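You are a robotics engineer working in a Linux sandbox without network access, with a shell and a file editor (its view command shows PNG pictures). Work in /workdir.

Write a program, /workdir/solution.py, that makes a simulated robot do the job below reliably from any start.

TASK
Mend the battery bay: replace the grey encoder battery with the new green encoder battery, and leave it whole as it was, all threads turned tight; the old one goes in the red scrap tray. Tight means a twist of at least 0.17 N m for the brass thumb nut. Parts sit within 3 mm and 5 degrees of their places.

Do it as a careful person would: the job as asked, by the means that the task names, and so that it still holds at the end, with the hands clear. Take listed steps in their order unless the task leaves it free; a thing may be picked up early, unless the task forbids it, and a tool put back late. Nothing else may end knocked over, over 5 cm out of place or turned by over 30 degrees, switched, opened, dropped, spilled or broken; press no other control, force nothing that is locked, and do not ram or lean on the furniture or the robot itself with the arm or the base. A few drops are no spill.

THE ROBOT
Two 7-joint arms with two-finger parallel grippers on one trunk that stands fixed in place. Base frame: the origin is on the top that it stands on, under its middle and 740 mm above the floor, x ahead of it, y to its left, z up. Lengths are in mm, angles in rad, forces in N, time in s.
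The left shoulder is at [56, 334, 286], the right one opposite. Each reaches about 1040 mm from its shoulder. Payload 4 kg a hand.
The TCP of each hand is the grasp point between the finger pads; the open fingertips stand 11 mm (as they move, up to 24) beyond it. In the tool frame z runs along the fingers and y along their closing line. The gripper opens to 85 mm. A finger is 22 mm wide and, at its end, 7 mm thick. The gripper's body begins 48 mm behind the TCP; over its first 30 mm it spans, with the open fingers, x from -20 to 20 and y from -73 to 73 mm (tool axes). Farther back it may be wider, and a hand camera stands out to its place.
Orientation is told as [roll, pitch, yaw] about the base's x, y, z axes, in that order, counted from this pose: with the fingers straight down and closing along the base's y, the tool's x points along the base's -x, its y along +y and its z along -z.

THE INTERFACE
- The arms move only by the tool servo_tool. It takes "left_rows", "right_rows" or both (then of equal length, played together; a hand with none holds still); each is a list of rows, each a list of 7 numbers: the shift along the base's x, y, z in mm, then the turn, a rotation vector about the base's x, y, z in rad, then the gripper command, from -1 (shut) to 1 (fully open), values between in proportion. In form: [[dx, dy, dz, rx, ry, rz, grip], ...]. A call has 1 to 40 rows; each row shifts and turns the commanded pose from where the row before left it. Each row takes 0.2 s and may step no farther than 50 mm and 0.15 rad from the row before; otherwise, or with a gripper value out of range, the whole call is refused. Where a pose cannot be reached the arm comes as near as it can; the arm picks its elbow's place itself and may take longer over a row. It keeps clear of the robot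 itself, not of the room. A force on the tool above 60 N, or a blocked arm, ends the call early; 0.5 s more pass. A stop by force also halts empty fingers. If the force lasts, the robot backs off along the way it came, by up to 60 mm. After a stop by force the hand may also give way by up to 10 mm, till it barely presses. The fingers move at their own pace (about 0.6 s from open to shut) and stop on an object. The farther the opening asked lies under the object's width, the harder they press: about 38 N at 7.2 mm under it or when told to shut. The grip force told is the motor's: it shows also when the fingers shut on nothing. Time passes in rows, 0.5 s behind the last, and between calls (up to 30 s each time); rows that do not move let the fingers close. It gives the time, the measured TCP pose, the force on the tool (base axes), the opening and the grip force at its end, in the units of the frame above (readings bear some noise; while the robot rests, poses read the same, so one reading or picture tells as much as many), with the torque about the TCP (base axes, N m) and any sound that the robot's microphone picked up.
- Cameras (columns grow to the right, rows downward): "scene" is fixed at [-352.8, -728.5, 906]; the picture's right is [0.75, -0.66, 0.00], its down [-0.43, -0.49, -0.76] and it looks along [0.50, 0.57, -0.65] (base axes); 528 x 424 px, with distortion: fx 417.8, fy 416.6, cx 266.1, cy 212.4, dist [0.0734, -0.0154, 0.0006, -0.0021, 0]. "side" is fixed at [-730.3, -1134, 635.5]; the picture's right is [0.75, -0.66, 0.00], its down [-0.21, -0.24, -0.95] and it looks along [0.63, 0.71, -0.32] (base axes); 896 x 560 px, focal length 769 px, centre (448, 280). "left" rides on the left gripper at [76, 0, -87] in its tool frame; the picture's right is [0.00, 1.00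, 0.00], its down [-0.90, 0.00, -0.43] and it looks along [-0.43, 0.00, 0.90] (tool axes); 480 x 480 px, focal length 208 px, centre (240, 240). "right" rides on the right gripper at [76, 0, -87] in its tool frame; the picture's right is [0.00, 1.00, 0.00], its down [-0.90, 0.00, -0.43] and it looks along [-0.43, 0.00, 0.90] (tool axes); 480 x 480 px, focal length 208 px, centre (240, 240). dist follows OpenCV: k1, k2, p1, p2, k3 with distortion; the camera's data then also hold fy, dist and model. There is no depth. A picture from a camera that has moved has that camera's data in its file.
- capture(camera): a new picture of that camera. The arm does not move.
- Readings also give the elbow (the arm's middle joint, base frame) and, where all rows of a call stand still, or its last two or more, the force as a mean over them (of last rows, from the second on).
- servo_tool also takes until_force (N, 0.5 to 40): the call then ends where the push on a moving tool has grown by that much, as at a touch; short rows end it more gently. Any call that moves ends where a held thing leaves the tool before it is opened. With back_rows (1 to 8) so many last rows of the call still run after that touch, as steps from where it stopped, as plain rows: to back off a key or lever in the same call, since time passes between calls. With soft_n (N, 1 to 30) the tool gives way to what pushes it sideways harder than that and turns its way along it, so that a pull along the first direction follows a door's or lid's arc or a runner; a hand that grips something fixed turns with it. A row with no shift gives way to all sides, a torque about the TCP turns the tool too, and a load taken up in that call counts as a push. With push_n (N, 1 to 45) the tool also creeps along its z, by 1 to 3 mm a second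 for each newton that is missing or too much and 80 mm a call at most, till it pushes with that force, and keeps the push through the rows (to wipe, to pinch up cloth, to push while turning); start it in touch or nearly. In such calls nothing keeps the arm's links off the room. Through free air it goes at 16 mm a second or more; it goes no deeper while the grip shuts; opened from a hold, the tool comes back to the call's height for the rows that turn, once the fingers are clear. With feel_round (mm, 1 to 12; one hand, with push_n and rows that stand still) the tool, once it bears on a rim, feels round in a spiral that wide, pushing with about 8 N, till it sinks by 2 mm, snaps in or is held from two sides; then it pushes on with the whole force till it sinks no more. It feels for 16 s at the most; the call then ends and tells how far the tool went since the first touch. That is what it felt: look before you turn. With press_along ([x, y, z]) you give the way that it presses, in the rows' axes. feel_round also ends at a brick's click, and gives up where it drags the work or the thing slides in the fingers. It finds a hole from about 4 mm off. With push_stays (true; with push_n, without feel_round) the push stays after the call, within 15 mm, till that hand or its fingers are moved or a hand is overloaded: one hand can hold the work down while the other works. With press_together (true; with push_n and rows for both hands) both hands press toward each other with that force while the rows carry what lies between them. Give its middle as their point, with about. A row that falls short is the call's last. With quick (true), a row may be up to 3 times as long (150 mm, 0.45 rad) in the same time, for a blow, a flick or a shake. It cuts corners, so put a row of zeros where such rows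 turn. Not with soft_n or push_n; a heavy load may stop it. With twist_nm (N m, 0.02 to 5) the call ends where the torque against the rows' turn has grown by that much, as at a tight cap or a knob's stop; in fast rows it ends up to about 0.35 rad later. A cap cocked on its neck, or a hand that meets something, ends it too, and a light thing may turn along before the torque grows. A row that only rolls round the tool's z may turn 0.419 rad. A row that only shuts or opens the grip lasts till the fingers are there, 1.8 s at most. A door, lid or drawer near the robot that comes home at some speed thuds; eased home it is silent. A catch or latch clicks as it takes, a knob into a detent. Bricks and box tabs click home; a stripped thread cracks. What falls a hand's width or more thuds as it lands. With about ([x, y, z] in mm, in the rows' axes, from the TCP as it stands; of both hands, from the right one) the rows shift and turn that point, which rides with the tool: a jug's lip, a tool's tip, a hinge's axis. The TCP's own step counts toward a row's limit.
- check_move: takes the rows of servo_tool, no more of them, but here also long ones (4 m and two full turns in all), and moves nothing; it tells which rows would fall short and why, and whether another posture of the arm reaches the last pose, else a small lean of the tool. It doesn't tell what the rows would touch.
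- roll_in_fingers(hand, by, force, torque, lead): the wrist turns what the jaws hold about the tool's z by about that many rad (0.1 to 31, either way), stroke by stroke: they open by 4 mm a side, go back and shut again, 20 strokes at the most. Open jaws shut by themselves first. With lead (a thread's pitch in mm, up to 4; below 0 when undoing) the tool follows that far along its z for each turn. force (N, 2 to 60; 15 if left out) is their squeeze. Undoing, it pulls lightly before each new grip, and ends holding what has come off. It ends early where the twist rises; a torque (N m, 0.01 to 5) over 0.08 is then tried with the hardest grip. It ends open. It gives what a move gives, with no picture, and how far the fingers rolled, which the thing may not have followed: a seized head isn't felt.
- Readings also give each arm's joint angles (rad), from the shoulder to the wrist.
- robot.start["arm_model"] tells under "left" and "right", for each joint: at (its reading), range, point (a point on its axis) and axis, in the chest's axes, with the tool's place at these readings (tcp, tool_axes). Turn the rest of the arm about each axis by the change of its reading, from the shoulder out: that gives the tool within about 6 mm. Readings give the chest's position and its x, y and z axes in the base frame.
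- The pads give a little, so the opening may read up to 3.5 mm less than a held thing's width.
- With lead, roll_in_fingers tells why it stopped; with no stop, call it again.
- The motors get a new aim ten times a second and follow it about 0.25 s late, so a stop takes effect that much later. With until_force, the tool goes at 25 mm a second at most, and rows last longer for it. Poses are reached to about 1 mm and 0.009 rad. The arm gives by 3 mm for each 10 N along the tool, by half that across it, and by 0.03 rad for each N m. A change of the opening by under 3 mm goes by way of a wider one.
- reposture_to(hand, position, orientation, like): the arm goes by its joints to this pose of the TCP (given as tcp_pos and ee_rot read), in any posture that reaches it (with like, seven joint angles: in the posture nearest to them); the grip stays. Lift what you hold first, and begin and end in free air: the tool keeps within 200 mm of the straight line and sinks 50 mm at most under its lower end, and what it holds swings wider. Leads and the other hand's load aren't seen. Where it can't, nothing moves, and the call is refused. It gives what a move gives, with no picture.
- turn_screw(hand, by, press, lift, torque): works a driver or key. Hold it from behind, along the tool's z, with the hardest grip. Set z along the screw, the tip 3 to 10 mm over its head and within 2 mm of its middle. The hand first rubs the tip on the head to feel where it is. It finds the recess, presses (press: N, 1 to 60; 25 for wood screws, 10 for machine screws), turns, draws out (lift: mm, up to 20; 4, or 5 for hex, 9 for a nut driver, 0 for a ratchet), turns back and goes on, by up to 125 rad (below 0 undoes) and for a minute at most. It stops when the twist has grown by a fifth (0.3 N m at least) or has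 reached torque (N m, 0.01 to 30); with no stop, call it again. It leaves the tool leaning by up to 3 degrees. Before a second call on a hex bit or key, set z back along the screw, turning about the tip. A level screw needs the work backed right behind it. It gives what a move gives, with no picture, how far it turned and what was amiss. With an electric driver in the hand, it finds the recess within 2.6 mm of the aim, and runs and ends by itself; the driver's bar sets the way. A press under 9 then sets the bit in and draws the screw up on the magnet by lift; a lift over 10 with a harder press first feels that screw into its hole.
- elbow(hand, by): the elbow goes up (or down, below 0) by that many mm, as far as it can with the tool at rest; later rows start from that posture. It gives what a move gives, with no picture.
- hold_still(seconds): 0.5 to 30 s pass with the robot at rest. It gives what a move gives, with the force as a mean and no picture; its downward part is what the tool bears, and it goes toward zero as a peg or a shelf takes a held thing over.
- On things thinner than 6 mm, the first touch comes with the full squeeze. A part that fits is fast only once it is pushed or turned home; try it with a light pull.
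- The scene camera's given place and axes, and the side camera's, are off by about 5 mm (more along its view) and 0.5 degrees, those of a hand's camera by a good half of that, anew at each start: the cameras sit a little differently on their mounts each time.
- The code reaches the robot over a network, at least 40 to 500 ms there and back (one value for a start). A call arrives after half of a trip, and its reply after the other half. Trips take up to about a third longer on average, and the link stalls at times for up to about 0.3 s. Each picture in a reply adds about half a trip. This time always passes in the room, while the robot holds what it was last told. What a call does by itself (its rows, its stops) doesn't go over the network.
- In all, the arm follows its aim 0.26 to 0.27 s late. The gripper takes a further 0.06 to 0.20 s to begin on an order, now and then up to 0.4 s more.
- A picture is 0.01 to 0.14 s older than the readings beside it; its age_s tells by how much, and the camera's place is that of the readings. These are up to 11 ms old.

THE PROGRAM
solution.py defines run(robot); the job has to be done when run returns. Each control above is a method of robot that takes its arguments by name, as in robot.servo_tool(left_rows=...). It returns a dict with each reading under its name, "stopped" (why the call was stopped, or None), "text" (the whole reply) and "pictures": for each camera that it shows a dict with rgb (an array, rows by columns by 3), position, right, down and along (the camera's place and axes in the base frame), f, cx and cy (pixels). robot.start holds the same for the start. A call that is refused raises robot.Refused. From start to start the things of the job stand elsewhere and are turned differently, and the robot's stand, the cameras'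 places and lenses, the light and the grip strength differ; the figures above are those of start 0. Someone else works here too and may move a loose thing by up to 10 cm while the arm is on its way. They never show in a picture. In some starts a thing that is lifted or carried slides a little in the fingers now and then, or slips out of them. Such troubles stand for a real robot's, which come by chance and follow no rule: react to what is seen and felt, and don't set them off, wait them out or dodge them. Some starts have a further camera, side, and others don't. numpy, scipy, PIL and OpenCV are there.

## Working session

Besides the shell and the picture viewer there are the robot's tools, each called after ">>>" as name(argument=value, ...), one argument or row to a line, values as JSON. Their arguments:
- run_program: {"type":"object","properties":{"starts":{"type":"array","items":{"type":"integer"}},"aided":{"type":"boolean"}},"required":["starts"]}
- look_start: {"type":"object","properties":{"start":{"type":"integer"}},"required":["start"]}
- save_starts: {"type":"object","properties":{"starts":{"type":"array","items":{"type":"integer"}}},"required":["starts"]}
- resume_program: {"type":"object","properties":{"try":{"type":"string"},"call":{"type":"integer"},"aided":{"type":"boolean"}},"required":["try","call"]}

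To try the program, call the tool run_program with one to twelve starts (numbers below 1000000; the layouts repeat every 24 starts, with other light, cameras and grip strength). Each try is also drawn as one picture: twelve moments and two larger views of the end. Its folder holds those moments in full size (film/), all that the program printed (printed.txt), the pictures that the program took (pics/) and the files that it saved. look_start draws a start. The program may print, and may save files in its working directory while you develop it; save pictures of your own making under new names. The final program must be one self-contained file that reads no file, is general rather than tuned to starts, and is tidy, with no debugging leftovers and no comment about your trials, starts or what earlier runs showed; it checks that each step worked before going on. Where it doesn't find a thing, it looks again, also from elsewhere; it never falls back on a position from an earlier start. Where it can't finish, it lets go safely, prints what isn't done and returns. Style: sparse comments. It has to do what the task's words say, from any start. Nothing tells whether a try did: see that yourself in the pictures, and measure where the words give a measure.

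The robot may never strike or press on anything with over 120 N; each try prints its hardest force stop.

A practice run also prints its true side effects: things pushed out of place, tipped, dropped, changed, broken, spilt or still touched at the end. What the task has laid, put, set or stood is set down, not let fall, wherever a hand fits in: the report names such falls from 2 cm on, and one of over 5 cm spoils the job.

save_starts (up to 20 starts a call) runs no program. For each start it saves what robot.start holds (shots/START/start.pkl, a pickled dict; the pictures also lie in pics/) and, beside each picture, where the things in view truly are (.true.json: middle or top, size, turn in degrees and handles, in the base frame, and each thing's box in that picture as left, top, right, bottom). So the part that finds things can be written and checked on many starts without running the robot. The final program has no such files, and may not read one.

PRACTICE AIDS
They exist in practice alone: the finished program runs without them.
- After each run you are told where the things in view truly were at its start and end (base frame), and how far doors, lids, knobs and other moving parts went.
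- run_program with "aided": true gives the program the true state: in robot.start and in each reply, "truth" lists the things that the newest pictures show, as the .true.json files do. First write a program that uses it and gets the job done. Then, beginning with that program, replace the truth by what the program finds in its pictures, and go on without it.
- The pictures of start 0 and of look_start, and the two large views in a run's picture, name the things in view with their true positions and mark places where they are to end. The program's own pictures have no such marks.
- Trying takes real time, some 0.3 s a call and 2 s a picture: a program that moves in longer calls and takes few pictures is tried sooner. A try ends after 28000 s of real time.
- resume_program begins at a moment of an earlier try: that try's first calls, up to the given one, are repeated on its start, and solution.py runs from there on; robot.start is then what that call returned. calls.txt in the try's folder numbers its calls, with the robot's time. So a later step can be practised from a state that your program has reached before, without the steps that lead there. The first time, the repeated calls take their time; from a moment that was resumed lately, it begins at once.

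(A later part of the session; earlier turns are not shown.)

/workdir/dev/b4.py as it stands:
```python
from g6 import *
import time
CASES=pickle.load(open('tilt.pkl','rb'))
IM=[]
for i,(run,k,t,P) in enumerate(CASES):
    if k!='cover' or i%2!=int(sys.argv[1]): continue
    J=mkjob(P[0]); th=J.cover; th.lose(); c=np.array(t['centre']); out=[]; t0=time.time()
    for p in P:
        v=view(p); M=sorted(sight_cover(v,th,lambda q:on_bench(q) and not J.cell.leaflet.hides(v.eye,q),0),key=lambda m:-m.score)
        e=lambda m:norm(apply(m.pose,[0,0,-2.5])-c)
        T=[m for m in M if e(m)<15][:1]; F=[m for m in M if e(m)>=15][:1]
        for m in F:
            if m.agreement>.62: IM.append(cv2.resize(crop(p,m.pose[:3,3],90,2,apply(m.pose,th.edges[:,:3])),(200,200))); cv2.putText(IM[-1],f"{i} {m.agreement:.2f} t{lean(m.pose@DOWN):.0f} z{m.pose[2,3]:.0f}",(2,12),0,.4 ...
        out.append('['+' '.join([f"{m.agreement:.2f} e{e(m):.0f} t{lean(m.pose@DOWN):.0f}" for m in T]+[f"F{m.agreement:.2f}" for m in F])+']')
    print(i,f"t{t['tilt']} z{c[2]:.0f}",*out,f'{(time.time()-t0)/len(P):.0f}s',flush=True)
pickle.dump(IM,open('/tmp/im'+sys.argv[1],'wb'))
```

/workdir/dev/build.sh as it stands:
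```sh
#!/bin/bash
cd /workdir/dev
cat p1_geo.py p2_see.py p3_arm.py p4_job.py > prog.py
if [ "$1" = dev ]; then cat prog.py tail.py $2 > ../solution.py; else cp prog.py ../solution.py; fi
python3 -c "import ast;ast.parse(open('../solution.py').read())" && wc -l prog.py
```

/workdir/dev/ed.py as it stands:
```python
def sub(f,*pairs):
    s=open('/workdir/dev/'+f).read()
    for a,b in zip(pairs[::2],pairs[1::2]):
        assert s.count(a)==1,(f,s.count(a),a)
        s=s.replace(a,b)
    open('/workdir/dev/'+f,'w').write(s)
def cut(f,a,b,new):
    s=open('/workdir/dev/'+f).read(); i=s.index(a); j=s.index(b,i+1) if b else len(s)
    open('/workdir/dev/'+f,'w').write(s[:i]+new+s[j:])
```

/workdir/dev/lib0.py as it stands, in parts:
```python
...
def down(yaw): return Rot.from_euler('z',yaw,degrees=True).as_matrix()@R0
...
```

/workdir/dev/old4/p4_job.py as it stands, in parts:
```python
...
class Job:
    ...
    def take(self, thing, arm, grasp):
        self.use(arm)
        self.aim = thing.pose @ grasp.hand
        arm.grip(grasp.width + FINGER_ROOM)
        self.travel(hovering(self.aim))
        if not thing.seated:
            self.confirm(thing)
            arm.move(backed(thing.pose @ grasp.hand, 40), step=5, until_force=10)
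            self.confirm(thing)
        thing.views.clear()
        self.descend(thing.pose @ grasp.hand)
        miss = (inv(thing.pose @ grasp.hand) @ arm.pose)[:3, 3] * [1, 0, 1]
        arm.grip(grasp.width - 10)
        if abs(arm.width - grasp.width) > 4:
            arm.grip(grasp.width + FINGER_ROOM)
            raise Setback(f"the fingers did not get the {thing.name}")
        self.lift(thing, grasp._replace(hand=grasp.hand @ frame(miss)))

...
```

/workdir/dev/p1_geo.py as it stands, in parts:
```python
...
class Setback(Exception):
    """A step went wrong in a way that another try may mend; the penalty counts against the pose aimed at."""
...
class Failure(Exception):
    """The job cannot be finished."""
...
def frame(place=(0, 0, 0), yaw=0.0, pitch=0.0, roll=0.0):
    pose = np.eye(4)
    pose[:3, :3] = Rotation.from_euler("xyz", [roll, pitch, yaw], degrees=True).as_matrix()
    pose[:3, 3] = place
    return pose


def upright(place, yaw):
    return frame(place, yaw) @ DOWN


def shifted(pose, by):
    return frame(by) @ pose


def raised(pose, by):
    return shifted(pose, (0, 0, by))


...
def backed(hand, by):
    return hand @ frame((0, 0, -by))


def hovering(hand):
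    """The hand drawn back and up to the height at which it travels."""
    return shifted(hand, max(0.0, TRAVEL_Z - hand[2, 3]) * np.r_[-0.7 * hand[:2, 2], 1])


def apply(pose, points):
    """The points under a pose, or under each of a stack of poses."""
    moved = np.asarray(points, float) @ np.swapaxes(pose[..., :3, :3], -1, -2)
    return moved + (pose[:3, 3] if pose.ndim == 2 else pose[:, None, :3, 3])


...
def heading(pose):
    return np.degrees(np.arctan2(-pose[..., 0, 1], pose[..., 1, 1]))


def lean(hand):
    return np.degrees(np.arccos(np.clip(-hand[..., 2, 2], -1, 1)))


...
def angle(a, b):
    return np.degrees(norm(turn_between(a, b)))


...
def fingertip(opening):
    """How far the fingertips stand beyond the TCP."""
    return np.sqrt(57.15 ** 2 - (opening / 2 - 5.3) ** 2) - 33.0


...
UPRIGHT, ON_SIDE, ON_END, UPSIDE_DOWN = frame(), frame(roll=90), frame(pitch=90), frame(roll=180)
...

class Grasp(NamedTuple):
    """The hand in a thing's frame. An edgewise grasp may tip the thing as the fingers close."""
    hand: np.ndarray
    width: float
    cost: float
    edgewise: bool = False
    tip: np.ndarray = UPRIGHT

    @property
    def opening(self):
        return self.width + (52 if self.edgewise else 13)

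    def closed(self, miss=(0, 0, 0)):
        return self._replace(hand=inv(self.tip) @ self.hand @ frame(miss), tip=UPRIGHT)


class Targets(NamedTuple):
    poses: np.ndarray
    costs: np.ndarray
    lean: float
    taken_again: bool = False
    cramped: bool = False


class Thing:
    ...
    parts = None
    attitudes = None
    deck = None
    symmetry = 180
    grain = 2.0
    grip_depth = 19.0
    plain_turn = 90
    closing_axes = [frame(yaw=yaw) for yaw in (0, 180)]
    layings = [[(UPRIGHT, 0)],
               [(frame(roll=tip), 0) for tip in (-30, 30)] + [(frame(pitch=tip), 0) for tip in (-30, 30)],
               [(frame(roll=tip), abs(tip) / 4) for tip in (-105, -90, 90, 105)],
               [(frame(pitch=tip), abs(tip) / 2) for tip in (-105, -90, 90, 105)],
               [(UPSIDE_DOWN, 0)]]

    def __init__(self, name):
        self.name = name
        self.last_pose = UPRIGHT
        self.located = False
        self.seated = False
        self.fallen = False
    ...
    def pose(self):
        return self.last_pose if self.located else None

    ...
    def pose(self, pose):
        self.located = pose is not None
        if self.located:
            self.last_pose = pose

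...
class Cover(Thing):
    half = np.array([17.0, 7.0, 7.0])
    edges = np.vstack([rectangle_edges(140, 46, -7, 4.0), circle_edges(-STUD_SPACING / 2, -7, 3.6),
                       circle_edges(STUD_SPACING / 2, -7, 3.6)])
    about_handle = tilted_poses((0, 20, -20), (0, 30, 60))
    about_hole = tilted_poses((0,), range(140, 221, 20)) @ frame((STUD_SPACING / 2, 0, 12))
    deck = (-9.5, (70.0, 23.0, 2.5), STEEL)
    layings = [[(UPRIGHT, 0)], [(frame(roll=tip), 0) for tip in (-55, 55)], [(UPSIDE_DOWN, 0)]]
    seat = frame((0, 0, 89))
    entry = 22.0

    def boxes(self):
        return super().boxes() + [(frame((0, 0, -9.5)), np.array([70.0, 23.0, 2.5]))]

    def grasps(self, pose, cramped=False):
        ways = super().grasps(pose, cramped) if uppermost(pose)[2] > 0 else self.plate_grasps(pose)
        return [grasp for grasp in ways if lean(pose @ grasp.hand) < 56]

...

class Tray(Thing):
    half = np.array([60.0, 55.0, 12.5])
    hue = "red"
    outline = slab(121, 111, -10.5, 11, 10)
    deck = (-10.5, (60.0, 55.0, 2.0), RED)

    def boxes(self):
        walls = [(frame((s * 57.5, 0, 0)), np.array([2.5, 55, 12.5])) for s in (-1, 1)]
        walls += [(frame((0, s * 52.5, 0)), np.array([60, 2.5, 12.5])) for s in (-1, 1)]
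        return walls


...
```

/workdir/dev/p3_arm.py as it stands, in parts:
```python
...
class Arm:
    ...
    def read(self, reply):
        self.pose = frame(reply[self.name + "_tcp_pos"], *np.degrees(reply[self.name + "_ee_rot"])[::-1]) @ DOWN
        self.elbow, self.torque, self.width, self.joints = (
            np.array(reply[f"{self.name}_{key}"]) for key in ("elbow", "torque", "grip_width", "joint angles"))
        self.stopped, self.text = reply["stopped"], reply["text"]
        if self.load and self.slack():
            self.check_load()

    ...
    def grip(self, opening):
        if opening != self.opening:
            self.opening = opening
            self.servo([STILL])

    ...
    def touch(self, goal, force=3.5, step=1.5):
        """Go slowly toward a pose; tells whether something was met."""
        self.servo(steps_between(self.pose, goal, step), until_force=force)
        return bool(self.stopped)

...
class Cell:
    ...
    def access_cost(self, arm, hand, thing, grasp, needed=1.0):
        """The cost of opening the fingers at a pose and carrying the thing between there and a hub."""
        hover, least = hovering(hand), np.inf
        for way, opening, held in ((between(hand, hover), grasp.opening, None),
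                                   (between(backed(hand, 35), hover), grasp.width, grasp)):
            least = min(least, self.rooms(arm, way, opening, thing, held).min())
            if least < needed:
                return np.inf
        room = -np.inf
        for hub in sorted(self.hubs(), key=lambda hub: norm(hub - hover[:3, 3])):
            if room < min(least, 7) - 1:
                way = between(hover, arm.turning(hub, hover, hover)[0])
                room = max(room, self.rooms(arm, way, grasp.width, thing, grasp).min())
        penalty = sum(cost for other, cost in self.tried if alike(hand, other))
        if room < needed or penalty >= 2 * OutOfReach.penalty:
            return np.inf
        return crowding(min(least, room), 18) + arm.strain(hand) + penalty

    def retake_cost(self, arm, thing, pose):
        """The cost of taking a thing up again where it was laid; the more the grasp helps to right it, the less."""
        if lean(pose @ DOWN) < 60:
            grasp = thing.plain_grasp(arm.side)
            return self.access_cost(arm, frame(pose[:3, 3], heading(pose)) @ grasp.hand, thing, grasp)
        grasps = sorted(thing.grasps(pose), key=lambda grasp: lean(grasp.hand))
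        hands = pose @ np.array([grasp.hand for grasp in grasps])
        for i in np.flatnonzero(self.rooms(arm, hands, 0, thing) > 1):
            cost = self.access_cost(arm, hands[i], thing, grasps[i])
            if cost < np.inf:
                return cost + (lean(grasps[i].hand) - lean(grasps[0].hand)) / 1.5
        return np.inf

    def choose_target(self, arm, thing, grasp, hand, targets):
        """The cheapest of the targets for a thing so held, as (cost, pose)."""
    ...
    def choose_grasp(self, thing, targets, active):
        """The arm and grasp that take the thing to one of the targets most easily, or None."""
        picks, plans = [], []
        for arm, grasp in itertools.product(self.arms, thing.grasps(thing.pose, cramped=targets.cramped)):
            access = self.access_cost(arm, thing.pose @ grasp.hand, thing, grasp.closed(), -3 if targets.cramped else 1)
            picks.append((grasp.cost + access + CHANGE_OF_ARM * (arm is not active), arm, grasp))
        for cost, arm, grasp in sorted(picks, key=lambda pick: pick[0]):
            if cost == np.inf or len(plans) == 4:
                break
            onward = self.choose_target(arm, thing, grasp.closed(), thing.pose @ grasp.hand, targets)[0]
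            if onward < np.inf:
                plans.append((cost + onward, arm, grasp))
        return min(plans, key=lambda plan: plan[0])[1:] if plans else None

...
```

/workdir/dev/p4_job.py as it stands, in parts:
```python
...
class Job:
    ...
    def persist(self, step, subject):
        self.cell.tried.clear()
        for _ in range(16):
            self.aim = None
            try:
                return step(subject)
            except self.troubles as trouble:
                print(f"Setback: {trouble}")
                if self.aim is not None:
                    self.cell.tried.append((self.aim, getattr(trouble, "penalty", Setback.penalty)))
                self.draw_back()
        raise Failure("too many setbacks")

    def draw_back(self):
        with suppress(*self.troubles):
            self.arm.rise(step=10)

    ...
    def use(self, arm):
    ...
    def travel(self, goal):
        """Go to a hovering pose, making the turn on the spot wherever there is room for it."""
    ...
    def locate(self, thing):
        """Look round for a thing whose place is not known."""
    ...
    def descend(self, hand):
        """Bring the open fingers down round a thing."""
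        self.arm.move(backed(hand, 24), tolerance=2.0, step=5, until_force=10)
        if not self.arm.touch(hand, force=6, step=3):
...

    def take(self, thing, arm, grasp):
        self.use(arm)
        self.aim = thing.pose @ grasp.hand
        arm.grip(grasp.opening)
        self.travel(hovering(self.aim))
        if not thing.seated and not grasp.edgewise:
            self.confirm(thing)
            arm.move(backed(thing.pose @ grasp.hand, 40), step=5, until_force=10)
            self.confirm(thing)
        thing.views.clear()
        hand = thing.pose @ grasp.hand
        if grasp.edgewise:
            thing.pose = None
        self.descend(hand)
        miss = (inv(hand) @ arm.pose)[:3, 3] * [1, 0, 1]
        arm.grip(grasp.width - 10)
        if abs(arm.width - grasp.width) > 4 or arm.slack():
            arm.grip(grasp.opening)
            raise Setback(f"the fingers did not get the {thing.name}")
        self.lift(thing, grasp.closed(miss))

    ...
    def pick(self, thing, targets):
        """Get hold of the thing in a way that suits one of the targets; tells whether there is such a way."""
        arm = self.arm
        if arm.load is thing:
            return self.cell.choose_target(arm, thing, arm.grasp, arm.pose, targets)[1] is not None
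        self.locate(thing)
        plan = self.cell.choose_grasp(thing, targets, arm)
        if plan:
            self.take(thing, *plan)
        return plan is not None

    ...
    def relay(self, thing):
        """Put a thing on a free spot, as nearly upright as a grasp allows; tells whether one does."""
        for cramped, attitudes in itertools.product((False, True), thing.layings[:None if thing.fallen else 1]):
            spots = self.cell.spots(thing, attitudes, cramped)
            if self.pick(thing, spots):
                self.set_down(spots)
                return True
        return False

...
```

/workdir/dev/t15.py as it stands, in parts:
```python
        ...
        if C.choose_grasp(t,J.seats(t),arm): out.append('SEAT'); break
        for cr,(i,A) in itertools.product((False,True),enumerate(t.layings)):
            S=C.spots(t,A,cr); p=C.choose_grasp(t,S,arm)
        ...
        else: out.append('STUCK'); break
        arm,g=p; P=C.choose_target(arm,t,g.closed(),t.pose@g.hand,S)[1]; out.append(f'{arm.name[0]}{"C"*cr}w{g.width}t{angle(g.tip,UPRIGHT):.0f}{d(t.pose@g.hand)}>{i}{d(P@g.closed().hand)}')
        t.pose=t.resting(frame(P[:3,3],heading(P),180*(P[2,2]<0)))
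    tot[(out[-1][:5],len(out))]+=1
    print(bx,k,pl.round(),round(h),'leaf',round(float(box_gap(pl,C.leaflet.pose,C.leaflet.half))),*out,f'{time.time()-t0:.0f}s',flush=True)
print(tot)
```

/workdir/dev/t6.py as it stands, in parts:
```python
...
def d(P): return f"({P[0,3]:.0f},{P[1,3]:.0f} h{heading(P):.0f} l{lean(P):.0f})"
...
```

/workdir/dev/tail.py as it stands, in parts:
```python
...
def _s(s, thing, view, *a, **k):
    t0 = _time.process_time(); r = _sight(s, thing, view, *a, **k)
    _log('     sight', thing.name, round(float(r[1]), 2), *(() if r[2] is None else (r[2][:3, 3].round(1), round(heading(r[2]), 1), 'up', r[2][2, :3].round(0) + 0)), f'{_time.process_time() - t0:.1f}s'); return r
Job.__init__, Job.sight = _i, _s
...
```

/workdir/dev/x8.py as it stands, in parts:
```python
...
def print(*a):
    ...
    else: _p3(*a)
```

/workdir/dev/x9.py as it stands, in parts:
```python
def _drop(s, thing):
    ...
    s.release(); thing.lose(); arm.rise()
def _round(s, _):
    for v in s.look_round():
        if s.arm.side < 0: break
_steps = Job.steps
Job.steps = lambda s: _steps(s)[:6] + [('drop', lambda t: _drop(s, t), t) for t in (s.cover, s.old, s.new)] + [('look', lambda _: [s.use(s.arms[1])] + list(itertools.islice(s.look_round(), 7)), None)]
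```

```bash
cd /workdir/dev; export OMP_NUM_THREADS=1; python3 - <<'E'
from ed import *
cut('p1_geo.py','class Grasp(NamedTuple):','class Targets','''class Grasp(NamedTuple):
    """The hand in the frame of the thing held.

    The tip takes the thing from how it lies to how it is held; press names a side that must first be pressed down.
    """
    hand: np.ndarray
    width: float
    cost: float
    edgewise: bool = False
    tip: np.ndarray = UPRIGHT
    press: int = 0

    @property
    def opening(self):
        return self.width + (50 if self.edgewise else 13)

    def at(self, pose):
        return pose @ self.tip @ self.hand


''')
cut('p1_geo.py','''        return [grasp for grasp in ways if lean''','class Tray','''        return [grasp for grasp in ways if lean(grasp.at(pose)) < 52]

    def plate_grasps(self, pose):
        """Across the overturned plate when it lies level, or by a long edge when that one is raised."""
        now = int(np.clip(np.round(pose[2, 1] / 0.6), -1, 1))
        for side, x, yaw in itertools.product((0, now) if now else (-1, 0, 1), (0, 30, -30), (0, 180)):
            press, rocked = now - side, inv(hinged(-7 * now, 7, -41 * now)) @ hinged(-7 * side, 7, -41 * side)
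            if not side:
                yield Grasp(frame((x, 0, -24), yaw), 46, abs(x) / 5, False, rocked, press)
            for rise, depth in ((0, 8), (12, 11), (24, 14)) if side else ():
                hand = frame((x, side * (23 - depth + fingertip(5)), -9.5), roll=90 * side) @ frame(yaw=yaw)
                yield Grasp(hand, 5, abs(x) / 5, True, rocked @ hinged(-23 * side, -7, -rise * side), press)


''')
sub('p1_geo.py','''def hovering(hand):''','''def hinged(y, z, roll):
    """A turn about a line along x."""
    return frame((0, y, z), roll=roll) @ frame((0, -y, -z))


def hovering(hand):''')
sub('p3_arm.py',
'''        hands = pose @ np.array([grasp.hand for grasp in grasps])
''','''        hands = np.array([grasp.at(pose) for grasp in grasps])
''',
'''thing.pose @ grasp.hand, thing, grasp.closed(), -3 if targets.cramped else 1)''','''grasp.at(thing.pose), thing, grasp, -3.0 if targets.cramped else 1.0)''',
'''thing, grasp.closed(), thing.pose @ grasp.hand, targets''','''thing, grasp, grasp.at(thing.pose), targets''',
'''        hover, least = hovering(hand), np.inf
''','''        hover, least, needed = hovering(hand), np.inf, needed + 4 * abs(grasp.press)
''')
sub('p4_job.py',
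'''    def take(self, thing, arm, grasp):
        self.use(arm)
        self.aim = thing.pose @ grasp.hand
''','''    def rock(self, cover, side):
        """Stroke one long edge of the overturned cover outward and down with the shut fingers."""
        arm, edge = self.arm, apply(cover.pose, (0, 23 * side, -12))
        hands = np.array([upright(edge + [0, 0, fingertip(0) + 2], heading(cover.pose) + yaw)
                          for yaw in range(0, 360, 90)])
        rooms = self.cell.rooms(arm, hands, 0, cover)
        if rooms.max() < 3:
            raise Failure("the overturned cover cannot be reached")
        hand = hands[rooms.argmax()]
        arm.grip(0)
        self.travel(hovering(hand))
        self.descend(hand)
        arm.touch(shifted(hand, apply(frame(yaw=heading(cover.pose)), (0, 14 * side, -14))), force=20)
        cover.pose = None
        arm.rise()

    def take(self, thing, arm, grasp):
        self.use(arm)
        if grasp.press:
            self.rock(thing, grasp.press)
            raise Setback(f"the {thing.name} had to be rocked before it can be taken")
        self.aim = grasp.at(thing.pose)
''',
'backed(thing.pose @ grasp.hand, 40)','backed(grasp.at(thing.pose), 40)',
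'''        hand = thing.pose @ grasp.hand
''','''        hand = grasp.at(thing.pose)
''',
'grasp.closed(miss)','grasp._replace(hand=grasp.hand @ frame(miss))')
sub('t15.py',
'''arm,g=p; P=C.choose_target(arm,t,g.closed(),t.pose@g.hand,S)[1]; out.append(f'{arm.name[0]}{"C"*cr}w{g.width}t{angle(g.tip,UPRIGHT):.0f}{d(t.pose@g.hand)}>{i}{d(P@g.closed().hand)}')''',
'''arm,g=p
        if g.press:
            now=round(t.pose[2,1]/.6); s=now-g.press; t.pose=t.pose@inv(hinged(-7*now,7,-41*now))@hinged(-7*s,7,-41*s); out.append(f'rock{s}'); continue
        P=C.choose_target(arm,t,g,g.at(t.pose),S)[1]; out.append(f'{arm.name[0]}{"C"*cr}w{g.width}{d(g.at(t.pose))}>{i}{d(P@g.hand)}')''')
E
./build.sh dev
(timeout 560 python3 t15.py 1 14 > /tmp/o0 2>&1 & timeout 560 python3 t15.py 2 14 > /tmp/o1 2>&1; wait); cat /tmp/o0 /tmp/o1 | cut -c1-190
```

```text
1683 prog.py
165 180 [ 134. -202.    0.] -79 leaf 117 rock-1 lw5(129,-203 h-79 l37)>1(133,-180 h0 l35) SEAT 2s
115 180 [ -14. -155.    0.] 122 leaf 231 lw46(-30,-130 h122 l0)>2(35,-146 h90 l0) lw46(35,-146 h90 l0)>2(35,-146 h90 l0) lw46(35,-146 h90 l0)>2(35,-146 h90 l0) lw46(35,-146 h90 l0)>2(35,-146
165 180 [ 131. -118.    0.] 151 leaf 132 lw46(157,-132 h151 l0)>2(84,-154 h120 l0) rock1 lw5(75,-125 h120 l25)>1(60,-147 h120 l35) SEAT 4s
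165 139 [ 184. -149.    0.] -45 leaf 82 rw5(163,-128 h135 l25)>1(170,206 h90 l35) SEAT 1s
115 180 [ 102. -185.    0.] 122 leaf 93 rock-1 lw5(96,-189 h122 l25)>1(88,-176 h90 l35) SEAT 3s
165 139 [  67. -164.    0.] 170 leaf 180 rock0 rock-1 lw5(65,-177 h-10 l25)>1(44,-163 h120 l35) SEAT 4s
115 180 [  32. -140.    0.] -174 leaf 186 rock-1 lw5(63,-143 h6 l25)>1(27,-199 h-60 l35) SEAT 1s
115 180 [  57. -165.    0.] 126 leaf 162 lw46(57,-165 h126 l0)>2(35,-144 h-180 l0) lw46(35,-144 h-180 l0)>2(35,-144 h-180 l0) lw46(35,-144 h-180 l0)>2(35,-144 h-180 l0) lw46(35,-144 h-180 l0
115 180 [ 217. -364.    0.] -100 leaf 161 lw46(223,-335 h-100 l0)>2(189,-271 h150 l0) lw46(189,-271 h150 l0)>2(189,-271 h150 l0) lw46(189,-271 h150 l0)>2(189,-271 h150 l0) lw46(189,-271 h150
165 139 [ 144. -271.    0.] 163 leaf 146 STUCK 2s
165 139 [  77. -177.    0.] 36 leaf 192 rw5(101,-160 h36 l25)>1(170,162 h-90 l35) SEAT 3s
115 180 [  46. -169.    0.] 44 leaf 172 rock-1 lw5(72,-152 h-136 l37)>1(75,-172 h120 l35) SEAT 2s
165 180 [ 183. -210.    0.] 61 leaf 56 rock1 lw5(189,-213 h61 l25)>1(154,-192 h-90 l35) SEAT 3s
115 139 [ 123. -186.    0.] -120 leaf 68 lCw5(108,-212 h-120 l25)>1(-5,-215 h-60 l35) SEAT 3s
Counter({('SEAT', 3): 5, ('lw46(', 6): 3, ('SEAT', 2): 3, ('SEAT', 4): 2, ('STUCK', 1): 1})
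165 180 [ 180. -181.    0.] 22 leaf 67 rock-1 lw5(177,-174 h22 l25)>1(90,-176 h90 l35) SEAT 3s
115 180 [ 200. -308.    0.] 4 leaf 112 lw46(200,-308 h-176 l0)>2(163,-240 h-180 l0) lw46(163,-240 h-180 l0)>2(163,-240 h-180 l0) lw46(163,-240 h-180 l0)>2(163,-240 h-180 l0) lw46(163,-240 h-
165 139 [  -7. -126.    0.] 65 leaf 269 rock0 rock-1 lw5(2,-131 h-115 l49)>1(43,-175 h-60 l35) SEAT 5s
115 139 [  26. -138.    0.] -41 leaf 171 rock0 lw46(30,-133 h139 l0)>2(51,-144 h150 l0) lw46(51,-144 h150 l0)>2(51,-144 h150 l0) lw46(51,-144 h150 l0)>2(51,-144 h150 l0) lw46(51,-144 h150 l0
165 139 [ 110. -148.    0.] -144 leaf 146 lw5(110,-148 h-144 l25)>1(44,-147 h120 l35) SEAT 1s
115 139 [  69. -197.    0.] -140 leaf 136 lw5(91,-178 h-140 l25)>1(93,-179 h-60 l35) SEAT 1s
165 180 [ 108. -142.    0.] -104 leaf 161 lw46(108,-142 h76 l0)>2(101,-176 h30 l0) rock1 lw5(124,-155 h-150 l25)>1(59,-173 h120 l35) SEAT 4s
115 180 [  71. -165.    0.] -87 leaf 139 rock-1 lw5(78,-165 h93 l25)>1(92,-189 h-60 l35) SEAT 2s
115 180 [ 127. -232.    0.] -11 leaf 87 rock1 lw5(96,-233 h-11 l25)>1(73,-173 h120 l35) SEAT 2s
165 180 [  14. -176.    0.] 86 leaf 242 rock-1 lw5(20,-177 h-94 l37)>1(76,-190 h-60 l35) SEAT 3s
115 139 [  63. -114.    0.] -2 leaf 131 rock0 lw46(34,-107 h-2 l0)>2(21,-128 h0 l0) lw46(51,-128 h0 l0)>2(51,-128 h0 l0) lw46(51,-128 h0 l0)>2(51,-128 h0 l0) lw46(51,-128 h0 l0)>2(51,-128 h0
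115 139 [  55. -121.    0.] 141 leaf 140 lw5(55,-121 h141 l25)>1(58,-131 h120 l35) SEAT 1s
115 139 [ 110. -215.    0.] 176 leaf 100 rock0 rock-1 lw5(109,-228 h-4 l25)>1(28,-173 h-60 l35) SEAT 3s
165 139 [  -3. -200.    0.] -126 leaf 272 rock0 lw46(2,-203 h-126 l0)>2(69,-128 h120 l0) rock1 lw5(75,-125 h120 l25)>1(60,-147 h120 l35) SEAT 7s
Counter({('SEAT', 3): 4, ('lw46(', 6): 3, ('SEAT', 4): 3, ('SEAT', 2): 3, ('SEAT', 5): 1})
```

```bash
cd /workdir/dev; export OMP_NUM_THREADS=1; python3 - <<'E'
from ed import *
sub('p1_geo.py','[(frame(roll=tip), 0) for tip in (-55, 55)]','[(frame(roll=tip), abs(tip) / 2) for tip in (-68, -55, 55, 68)]')
sub('t15.py',"    print(bx,k,pl","    if out[-1]!='SEAT' or len(out)>4: print(bx,k,pl")
E
./build.sh dev
(timeout 560 python3 t15.py 1 14 > /tmp/o0 2>&1 & timeout 560 python3 t15.py 2 14 > /tmp/o1 2>&1; wait); cat /tmp/o0 /tmp/o1 | cut -c1-150
sed -i 's/itertools.product((False,True),enumerate(t.layings))/itertools.product((True,),enumerate(t.layings))/' t15.py
(timeout 560 python3 t15.py 1 14 > /tmp/o0 2>&1 & timeout 560 python3 t15.py 2 14 > /tmp/o1 2>&1; wait); cat /tmp/o0 /tmp/o1 | cut -c1-150
```

```text
1683 prog.py
115 180 [  57. -165.    0.] 126 leaf 162 lw46(57,-165 h126 l0)>2(35,-144 h-180 l0) lw46(35,-144 h-180 l0)>2(35,-144 h-180 l0) lw46(35,-144 h-180 l0)>2
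165 139 [ 144. -271.    0.] 163 leaf 146 STUCK 2s
Counter({('SEAT', 4): 5, ('SEAT', 3): 4, ('SEAT', 2): 3, ('lw46(', 6): 1, ('STUCK', 1): 1})
115 139 [  63. -114.    0.] -2 leaf 131 rock0 lw46(34,-107 h-2 l0)>2(21,-128 h0 l0) lw46(51,-128 h0 l0)>2(51,-128 h0 l0) lw46(51,-128 h0 l0)>2(51,-128
165 139 [  -3. -200.    0.] -126 leaf 272 rock0 lw46(2,-203 h-126 l0)>2(69,-128 h120 l0) rock1 lw5(75,-125 h120 l25)>1(60,-147 h120 l35) SEAT 8s
Counter({('SEAT', 4): 5, ('SEAT', 3): 4, ('SEAT', 2): 3, ('lw46(', 6): 1, ('SEAT', 5): 1})
115 180 [ 217. -364.    0.] -100 leaf 161 lCw46(223,-335 h80 l0)>2(31,-122 h-20 l0) rock1 lCw5(5,-106 h160 l25)>1(142,-238 h150 l22) lCw14.0(136,-257 
165 139 [ 144. -271.    0.] 163 leaf 146 STUCK 2s
Counter({('SEAT', 3): 5, ('SEAT', 4): 4, ('SEAT', 2): 3, ('SEAT', 5): 1, ('STUCK', 1): 1})
115 139 [  63. -114.    0.] -2 leaf 131 rock0 lCw46(34,-107 h-2 l0)>2(31,-122 h160 l0) rock1 lCw5(5,-106 h160 l25)>1(8,-130 h-30 l22) SEAT 12s
Counter({('SEAT', 3): 5, ('SEAT', 4): 4, ('SEAT', 2): 4, ('SEAT', 5): 1})
```

```bash
cd /workdir/dev; export OMP_NUM_THREADS=1; python3 - <<'E'
from ed import *
sub('p1_geo.py','''    layings = [[(UPRIGHT, 0)], [(frame(roll=tip), abs(tip) / 2) for tip in (-68, -55, 55, 68)], [(UPSIDE_DOWN, 0)]]
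''','''    layings = [[(UPRIGHT, 0)],
               [(hinged(-23 * side, -12, tip * side), tip / 2) for tip in (55, 68) for side in (-1, 1)],
               [(UPSIDE_DOWN, 0)]]
''')
sub('p4_job.py','''        for cramped, attitudes in itertools.product((False, True), thing.layings[:None if thing.fallen else 1]):
''','''        self.locate(thing)
        layings = thing.layings if thing.fallen else thing.layings[:1]
        bulky = thing is self.cover and thing.pose[2, 2] < 0
        for cramped, attitudes in itertools.product((True,) if bulky else (False, True), layings):
''',
'''        if grasp.edgewise:
            thing.pose = None
        self.descend(hand)
''','''        self.descend(hand)
''',
'''            arm.grip(grasp.opening)
            raise Setback(f"the fingers did not get''','''            arm.grip(grasp.opening)
            raise Setback(f"the fingers did not get''',
'''                self.draw_back()
        raise Failure("too many''','''                self.draw_back()
        raise Failure("too many''')
E
grep -n "def take" -A32 p4_job.py | head -50
```

```text
221:    def take(self, thing, arm, grasp):
222-        self.use(arm)
223-        if grasp.press:
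224-            self.rock(thing, grasp.press)
225-            raise Setback(f"the {thing.name} had to be rocked before it can be taken")
226-        self.aim = grasp.at(thing.pose)
227-        arm.grip(grasp.opening)
228-        self.travel(hovering(self.aim))
229-        if not thing.seated and not grasp.edgewise:
230-            self.confirm(thing)
231-            arm.move(backed(grasp.at(thing.pose), 40), step=5, until_force=10)
232-            self.confirm(thing)
233-        thing.views.clear()
234-        hand = grasp.at(thing.pose)
235-        self.descend(hand)
236-        miss = (inv(hand) @ arm.pose)[:3, 3] * [1, 0, 1]
237-        arm.grip(grasp.width - 10)
238-        if abs(arm.width - grasp.width) > 4 or arm.slack():
239-            arm.grip(grasp.opening)
240-            raise Setback(f"the fingers did not get the {thing.name}")
241-        self.lift(thing, grasp._replace(hand=grasp.hand @ frame(miss)))
242-
243-    def lift(self, thing, grasp):
244-        arm, seated = self.arm, thing.seated
245-        arm.load, arm.grasp, thing.seated = thing, grasp, False
246-        if seated and arm.touch(raised(arm.pose, thing.entry), force=25, step=3):
247-            raise Setback(f"the {thing.name} did not come free")
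248-        arm.grip(arm.width - GENTLE_SQUEEZE)
249-        arm.rise()
250-
251-    def pick(self, thing, targets):
252-        """Get hold of the thing in a way that suits one of the targets; tells whether there is such a way."""
253-        arm = self.arm
--
321:    def take_off(self, thing):
322-        self.lay_aside(thing)
323-        self.locate(thing)
324-
325-    def fetch(self, thing, targets):
326-        """Pick a thing up for the targets, first laying it down in a better way if need be."""
327-        for _ in range(4):
328-            if self.pick(thing, targets):
329-                return
330-            self.lay_aside(thing)
331-            self.cell.tried.append((self.aim, Setback.penalty))
332-        raise Setback(f"the {thing.name} still lies awkwardly")
333-
334-    def seats(self, thing, yaws=(0,)):
335-        return Targets(np.array([self.cell.bay @ thing.seat @ frame(yaw=yaw) for yaw in yaws]), np.zeros(len(yaws)), 0)
336-
```

```bash
cd /workdir/dev; export OMP_NUM_THREADS=1; python3 - <<'E'
from ed import *
sub('p4_job.py','''        hand = grasp.at(thing.pose)
        self.descend(hand)
''','''        # The camera cannot check an edgewise grasp, so the thing is sought anew if that one fails.
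        hand, thing.located = grasp.at(thing.pose), not grasp.edgewise
        self.descend(hand)
''','''        arm.load, arm.grasp, thing.seated = thing, grasp, False
''','''        arm.load, arm.grasp, thing.seated, thing.located = thing, grasp, False, True
''')
sub('tail.py',"'up', r[2][2, :3].round(0) + 0","'up', r[2][2, :3].round(1) + 0")
E
python3 - <<'E'
s=open('x9.py').read()
s=s[:s.index('def _round')]+'''_steps = Job.steps
Job.steps = lambda s: _steps(s)[:6] + [('drop', lambda t: _drop(s, t), s.cover), _steps(s)[9]]
'''
open('x10.py','w').write(s)
E
./build.sh dev x10.py; (timeout 500 python3 b4.py 0 > /tmp/o0 2>&1 & timeout 500 python3 t14.py 1 6 > /tmp/o1 2>&1; wait); cat /tmp/o0 /tmp/o1 | cut -c1-220
```

```text
1687 prog.py
0 t180 z10 [] [0.65 e2 t180] [0.84 e1 t180] [0.70 e2 t180] [0.63 e3 t180] [0.95 e1 t180] [0.91 e1 t180] 4s
6 t180 z10 [0.78 e1 t180] [0.84 e1 t180 F0.43] [0.64 e3 t180] [0.77 e3 t167] [0.79 e1 t180] [] [] 5s
12 t139 z12 [0.76 e1 t139] [0.76 e3 t133] [0.72 e1 t140] [] [] [] [0.89 e2 t137] 5s
18 t175 z10 [0.95 e2 t180] [0.95 e2 t180] [0.88 e2 t180] [0.77 e1 t180 F0.63] [0.70 e1 t180] [0.84 e2 t174] [] 5s
24 t139 z12 [0.86 e0 t140] [0.80 e2 t143] [0.88 e2 t139] [0.79 e1 t140 F0.61] [] [] [] [] 5s
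Counter({'n': 6, 'relayleft C': 1, 'cramped': 1, 'relaygreen': 1})
```

>>> run_program(
  starts=[0,5,7,15,18,19,1,10],
  aided=true,
)

```text
start 0: the program ran to its end; ended at 569 s after 241 calls; force stops 0; side effects: none; picture: runs/029_start0/film.png
truly, at the start (base frame, mm): battery cover middle [115.0, 0.0, 87.0], turned -90.0 degrees; green encoder battery middle [43.0, -235.0, 13.0], turned -67.0 degrees; brass thumb nut middle [115.0, 56.0, 90.0], turned -90.0 degrees; brass thumb nut middle [115.0, -56.0, 90.0], turned -90.0 degrees; grey encoder battery middle [115.0, 0.0, 63.0], turned -90.0 degrees; gripper leaflet middle [214.0, -690.0, 133.0], turned -90.0 degrees; carton leaflet middle [234.0, 910.0, 133.0], turned -90.0 degrees; red tape gun middle [-86.0, 644.0, 29.0], turned 10.0 degrees
truly, at the end (base frame, mm): battery cover middle [115.0, 1.0, 87.0], turned -90.0 degrees; green encoder battery middle [43.0, -235.0, 13.0], turned -67.0 degrees; brass thumb nut middle [179.0, -254.0, 8.0], turned 93.0 degrees; brass thumb nut middle [132.0, -209.0, 8.0], turned 94.0 degrees; grey encoder battery middle [115.0, 0.0, 63.0], turned -90.0 degrees; gripper leaflet middle [214.0, -690.0, 133.0], turned -90.0 degrees; carton leaflet middle [234.0, 910.0, 133.0], turned -90.0 degrees; red tape gun middle [-86.0, 644.0, 29.0], turned 10.0 degrees
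The battery bay is mended.

start 5: the program ran to its end; ended at 539 s after 226 calls; force stops 0; side effects: none; picture: runs/029_start5/film.png
truly, at the start (base frame, mm): battery cover middle [165.0, 0.0, 87.0], turned -90.0 degrees; green encoder battery middle [52.0, -230.0, 13.0], turned 96.0 degrees; brass thumb nut middle [165.0, 56.0, 90.0], turned -90.0 degrees; brass thumb nut middle [165.0, -56.0, 90.0], turned -90.0 degrees; grey encoder battery middle [165.0, 0.0, 63.0], turned -90.0 degrees; red scrap tray top [153.0, 198.0, 4.0], turned -74.0 degrees; gripper leaflet middle [264.0, -690.0, 133.0], turned -90.0 degrees; battery leaflet middle [311.0, -79.0, 128.0], turned -91.0 degrees; jaw sensor middle [55.0, -540.0, 14.0], turned -90.0 degrees; blue air fitting middle [60.0, -470.0, 13.0], turned -90.0 degrees; scrap tray middle [153.0, 198.0, 13.0], turned -74.0 degrees; spacer bush middle [-15.0, -540.0, 8.0], turned -180.0 degrees; knurled nut middle [-10.0, -470.0, 8.0], turned -90.0 degrees; sliding jaw middle [-85.0, -543.0, 19.0], turned 90.0 degrees; gripper finger middle [-85.0, -471.0, 26.0], turned 90.0 degrees
truly, at the end (base frame, mm): battery cover middle [166.0, 0.0, 87.0], turned -90.0 degrees; green encoder battery middle [52.0, -230.0, 13.0], turned 96.0 degrees; brass thumb nut middle [55.0, -81.0, 8.0], turned 34.0 degrees; brass thumb nut middle [131.0, -209.0, 8.0], turned 89.0 degrees; grey encoder battery middle [165.0, 0.0, 63.0], turned -90.0 degrees; red scrap tray top [153.0, 198.0, 4.0], turned -74.0 degrees; gripper leaflet middle [264.0, -690.0, 133.0], turned -90.0 degrees; carton leaflet middle [284.0, 910.0, 133.0], turned -90.0 degrees; red tape gun middle [-36.0, 644.0, 29.0], turned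 10.0 degrees; brown carton back top flap middle [4.0, 870.0, 11.0], turned to 0.0 degrees (shut 90.0, open 0.0); jaw sensor middle [55.0, -540.0, 14.0], turned -90.0 degrees
truly, parts that move: brown carton back top flap turns from 90 (shut) to 0 (open) degrees: 0 at the start, 0 to 0 on the way, 0 at the end
The battery bay is mended.

start 7: the program ran to its end; ended at 648 s after 245 calls; force stops 0; side effects: none; picture: runs/029_start7/film.png
truly, at the start (base frame, mm): battery cover middle [115.0, 0.0, 87.0], turned -90.0 degrees; green encoder battery middle [43.0, -249.0, 13.0], turned 6.0 degrees; brass thumb nut middle [115.0, 56.0, 90.0], turned -90.0 degrees; brass thumb nut middle [115.0, -56.0, 90.0], turned -90.0 degrees; grey encoder battery middle [115.0, 0.0, 63.0], turned -90.0 degrees; red scrap tray top [59.0, 185.0, 4.0], turned -129.0 degrees; gripper leaflet middle [214.0, -690.0, 133.0], turned -90.0 degrees; carton leaflet middle [234.0, 910.0, 133.0], turned -90.0 degrees; red tape gun middle [-86.0, 644.0, 29.0], turned 10.0 degrees
truly, at the end (base frame, mm): battery cover middle [115.0, 0.0, 87.0], turned -89.0 degrees; green encoder battery middle [43.0, -249.0, 13.0], turned 6.0 degrees; brass thumb nut middle [179.0, -258.0, 8.0], turned 92.0 degrees; brass thumb nut middle [131.0, -207.0, 8.0], turned 93.0 degrees; grey encoder battery middle [115.0, 0.0, 63.0], turned -90.0 degrees; red scrap tray top [59.0, 185.0, 4.0], turned -129.0 degrees; gripper leaflet middle [214.0, -690.0, 133.0], turned -90.0 degrees; carton leaflet middle [234.0, 910.0, 133.0], turned -90.0 degrees; red tape gun middle [-86.0, 644.0, 29.0], turned 10.0 degrees
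The battery bay is mended.

start 15: the program ran to its end; ended at 666 s after 267 calls; force stops 0; side effects: none; picture: runs/029_start15/film.png
truly, at the start (base frame, mm): battery cover middle [165.0, 0.0, 87.0], turned -90.0 degrees; green encoder battery middle [80.0, -93.0, 13.0], turned -160.0 degrees; brass thumb nut middle [165.0, 56.0, 90.0], turned -90.0 degrees; brass thumb nut middle [165.0, -56.0, 90.0], turned -90.0 degrees; grey encoder battery middle [165.0, 0.0, 63.0], turned -90.0 degrees; red scrap tray top [61.0, 199.0, 4.0], turned -78.0 degrees; gripper leaflet middle [264.0, -690.0, 133.0], turned -90.0 degrees; jaw sensor middle [55.0, -540.0, 14.0], turned -90.0 degrees; blue air fitting middle [60.0, -470.0, 13.0], turned -90.0 degrees; battery leaflet middle [304.0, 42.0, 128.0], turned -97.0 degrees; spacer bush middle [-15.0, -540.0, 8.0], turned -180.0 degrees; knurled nut middle [-10.0, -470.0, 8.0], turned -90.0 degrees; sliding jaw middle [-85.0, -543.0, 19.0], turned 90.0 degrees; gripper finger middle [-85.0, -471.0, 26.0], turned 90.0 degrees
truly, at the end (base frame, mm): battery cover middle [165.0, 1.0, 87.0], turned -90.0 degrees; green encoder battery middle [80.0, -93.0, 13.0], turned -160.0 degrees; brass thumb nut middle [21.0, -128.0, 8.0], turned 67.0 degrees; brass thumb nut middle [166.0, -240.0, 8.0], turned 95.0 degrees; grey encoder battery middle [165.0, 0.0, 63.0], turned -90.0 degrees; red scrap tray top [61.0, 199.0, 4.0], turned -78.0 degrees; gripper leaflet middle [264.0, -690.0, 133.0], turned -90.0 degrees; carton leaflet middle [284.0, 910.0, 133.0], turned -90.0 degrees; red tape gun middle [-36.0, 644.0, 29.0], turned 10.0 degrees; brown carton back top flap middle [4.0, 870.0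, 11.0], turned to 0.0 degrees (shut 90.0, open 0.0); jaw sensor middle [55.0, -540.0, 14.0], turned -90.0 degrees
truly, parts that move: brown carton back top flap turns from 90 (shut) to 0 (open) degrees: 0 at the start, 0 to 0 on the way, 0 at the end
Setback: the cover is not where it was
The battery bay is mended.

start 18: the program ran to its end; ended at 624 s after 232 calls; force stops 0; side effects: none; picture: runs/029_start18/film.png
truly, at the start (base frame, mm): battery cover middle [165.0, 0.0, 87.0], turned -90.0 degrees; green encoder battery middle [109.0, -195.0, 13.0], turned 143.0 degrees; brass thumb nut middle [165.0, 56.0, 90.0], turned -90.0 degrees; brass thumb nut middle [165.0, -56.0, 90.0], turned -90.0 degrees; grey encoder battery middle [165.0, 0.0, 63.0], turned -90.0 degrees; red scrap tray top [113.0, 171.0, 4.0], turned -101.0 degrees; gripper leaflet middle [264.0, -690.0, 133.0], turned -90.0 degrees; jaw sensor middle [55.0, -540.0, 14.0], turned -90.0 degrees; blue air fitting middle [60.0, -470.0, 13.0], turned -90.0 degrees; spacer bush middle [-15.0, -540.0, 8.0], turned -180.0 degrees; knurled nut middle [-10.0, -470.0, 8.0], turned -90.0 degrees; battery leaflet middle [315.0, -90.0, 128.0], turned -93.0 degrees; sliding jaw middle [-85.0, -543.0, 19.0], turned 90.0 degrees; gripper finger middle [-85.0, -471.0, 26.0], turned 90.0 degrees; scrap tray middle [113.0, 171.0, 13.0], turned -101.0 degrees
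truly, at the end (base frame, mm): battery cover middle [165.0, 0.0, 87.0], turned -91.0 degrees; green encoder battery middle [109.0, -195.0, 13.0], turned 143.0 degrees; brass thumb nut middle [167.0, -240.0, 8.0], turned 94.0 degrees; brass thumb nut middle [184.0, -161.0, 8.0], turned 124.0 degrees; grey encoder battery middle [165.0, 0.0, 63.0], turned -90.0 degrees; red scrap tray top [113.0, 171.0, 4.0], turned -101.0 degrees; gripper leaflet middle [264.0, -690.0, 133.0], turned -90.0 degrees; red tape gun middle [-36.0, 644.0, 29.0], turned 10.0 degrees; jaw sensor middle [55.0, -540.0, 14.0], turned -90.0 degrees
The battery bay is mended.

start 19: the program ran to its end; ended at 800 s after 329 calls; force stops 0; side effects: none; picture: runs/029_start19/film.png
truly, at the start (base frame, mm): battery cover middle [165.0, 0.0, 87.0], turned -90.0 degrees; green encoder battery middle [112.0, -187.0, 13.0], turned -163.0 degrees; brass thumb nut middle [165.0, 56.0, 90.0], turned -90.0 degrees; brass thumb nut middle [165.0, -56.0, 90.0], turned -90.0 degrees; grey encoder battery middle [165.0, 0.0, 63.0], turned -90.0 degrees; red scrap tray top [61.0, 150.0, 4.0], turned -85.0 degrees; gripper leaflet middle [264.0, -690.0, 133.0], turned -90.0 degrees; jaw sensor middle [55.0, -540.0, 14.0], turned -90.0 degrees; blue air fitting middle [60.0, -470.0, 13.0], turned -90.0 degrees; red tape gun middle [-36.0, 644.0, 29.0], turned 10.0 degrees; spacer bush middle [-15.0, -540.0, 8.0], turned -180.0 degrees; knurled nut middle [-10.0, -470.0, 8.0], turned -90.0 degrees; carton leaflet middle [284.0, 910.0, 133.0], turned -90.0 degrees; sliding jaw middle [-85.0, -543.0, 19.0], turned 90.0 degrees; gripper finger middle [-85.0, -471.0, 26.0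], turned 90.0 degrees
truly, at the end (base frame, mm): battery cover middle [165.0, 0.0, 87.0], turned -90.0 degrees; green encoder battery middle [112.0, -189.0, 13.0], turned -164.0 degrees; brass thumb nut middle [85.0, -129.0, 8.0], turned 94.0 degrees; brass thumb nut middle [165.0, -127.0, 8.0], turned 38.0 degrees; grey encoder battery middle [165.0, 0.0, 63.0], turned -90.0 degrees; red scrap tray top [61.0, 150.0, 4.0], turned -85.0 degrees; gripper leaflet middle [264.0, -690.0, 133.0], turned -90.0 degrees; carton leaflet middle [284.0, 910.0, 133.0], turned -90.0 degrees; red tape gun middle [-36.0, 644.0, 29.0], turned 10.0 degrees; jaw sensor middle [55.0, -540.0, 14.0], turned -90.0 degrees
Setback: the cover slipped out of the fingers
Setback: the cover is not where it was
Setback: the cover is not where it was
The battery bay is mended.

start 1: the program ran to its end; ended at 532 s after 222 calls; force stops 0; side effects: none; picture: runs/029_start1/film.png
truly, at the start (base frame, mm): battery cover middle [115.0, 0.0, 87.0], turned -90.0 degrees; green encoder battery middle [7.0, -244.0, 13.0], turned -95.0 degrees; brass thumb nut middle [115.0, 56.0, 90.0], turned -90.0 degrees; brass thumb nut middle [115.0, -56.0, 90.0], turned -90.0 degrees; grey encoder battery middle [115.0, 0.0, 63.0], turned -90.0 degrees; red scrap tray top [47.0, 183.0, 4.0], turned -103.0 degrees; gripper leaflet middle [214.0, -690.0, 133.0], turned -90.0 degrees; carton leaflet middle [234.0, 910.0, 133.0], turned -90.0 degrees; red tape gun middle [-86.0, 644.0, 29.0], turned 10.0 degrees
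truly, at the end (base frame, mm): battery cover middle [115.0, 1.0, 87.0], turned -90.0 degrees; green encoder battery middle [7.0, -244.0, 13.0], turned -95.0 degrees; brass thumb nut middle [181.0, -257.0, 8.0], turned 91.0 degrees; brass thumb nut middle [131.0, -208.0, 8.0], turned 94.0 degrees; grey encoder battery middle [115.0, 0.0, 63.0], turned -90.0 degrees; red scrap tray top [47.0, 183.0, 4.0], turned -103.0 degrees; gripper leaflet middle [214.0, -690.0, 133.0], turned -90.0 degrees; carton leaflet middle [234.0, 910.0, 133.0], turned -90.0 degrees; red tape gun middle [-86.0, 644.0, 29.0], turned 10.0 degrees
The battery bay is mended.

start 10: the program ran to its end; ended at 641 s after 267 calls; force stops 0; side effects: none; picture: runs/029_start10/film.png
truly, at the start (base frame, mm): battery cover middle [115.0, 0.0, 87.0], turned -90.0 degrees; green encoder battery middle [129.0, -183.0, 13.0], turned 0.0 degrees; brass thumb nut middle [115.0, 56.0, 90.0], turned -90.0 degrees; brass thumb nut middle [115.0, -56.0, 90.0], turned -90.0 degrees; grey encoder battery middle [115.0, 0.0, 63.0], turned -90.0 degrees; red scrap tray top [15.0, 188.0, 4.0], turned -91.0 degrees; gripper leaflet middle [214.0, -690.0, 133.0], turned -90.0 degrees; carton leaflet middle [234.0, 910.0, 133.0], turned -90.0 degrees; red tape gun middle [-86.0, 644.0, 29.0], turned 10.0 degrees
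truly, at the end (base frame, mm): battery cover middle [115.0, 1.0, 87.0], turned -90.0 degrees; green encoder battery middle [125.0, -197.0, 13.0], turned -5.0 degrees; brass thumb nut middle [130.0, -224.0, 8.0], turned 153.0 degrees; brass thumb nut middle [52.0, -194.0, 8.0], turned -111.0 degrees; grey encoder battery middle [115.0, 0.0, 63.0], turned -90.0 degrees; red scrap tray top [15.0, 188.0, 4.0], turned -91.0 degrees; gripper leaflet middle [214.0, -690.0, 133.0], turned -90.0 degrees; carton leaflet middle [234.0, 910.0, 133.0], turned -90.0 degrees; red tape gun middle [-86.0, 644.0, 29.0], turned 10.0 degrees
Setback: something on the bench has been moved
The battery bay is mended.
```

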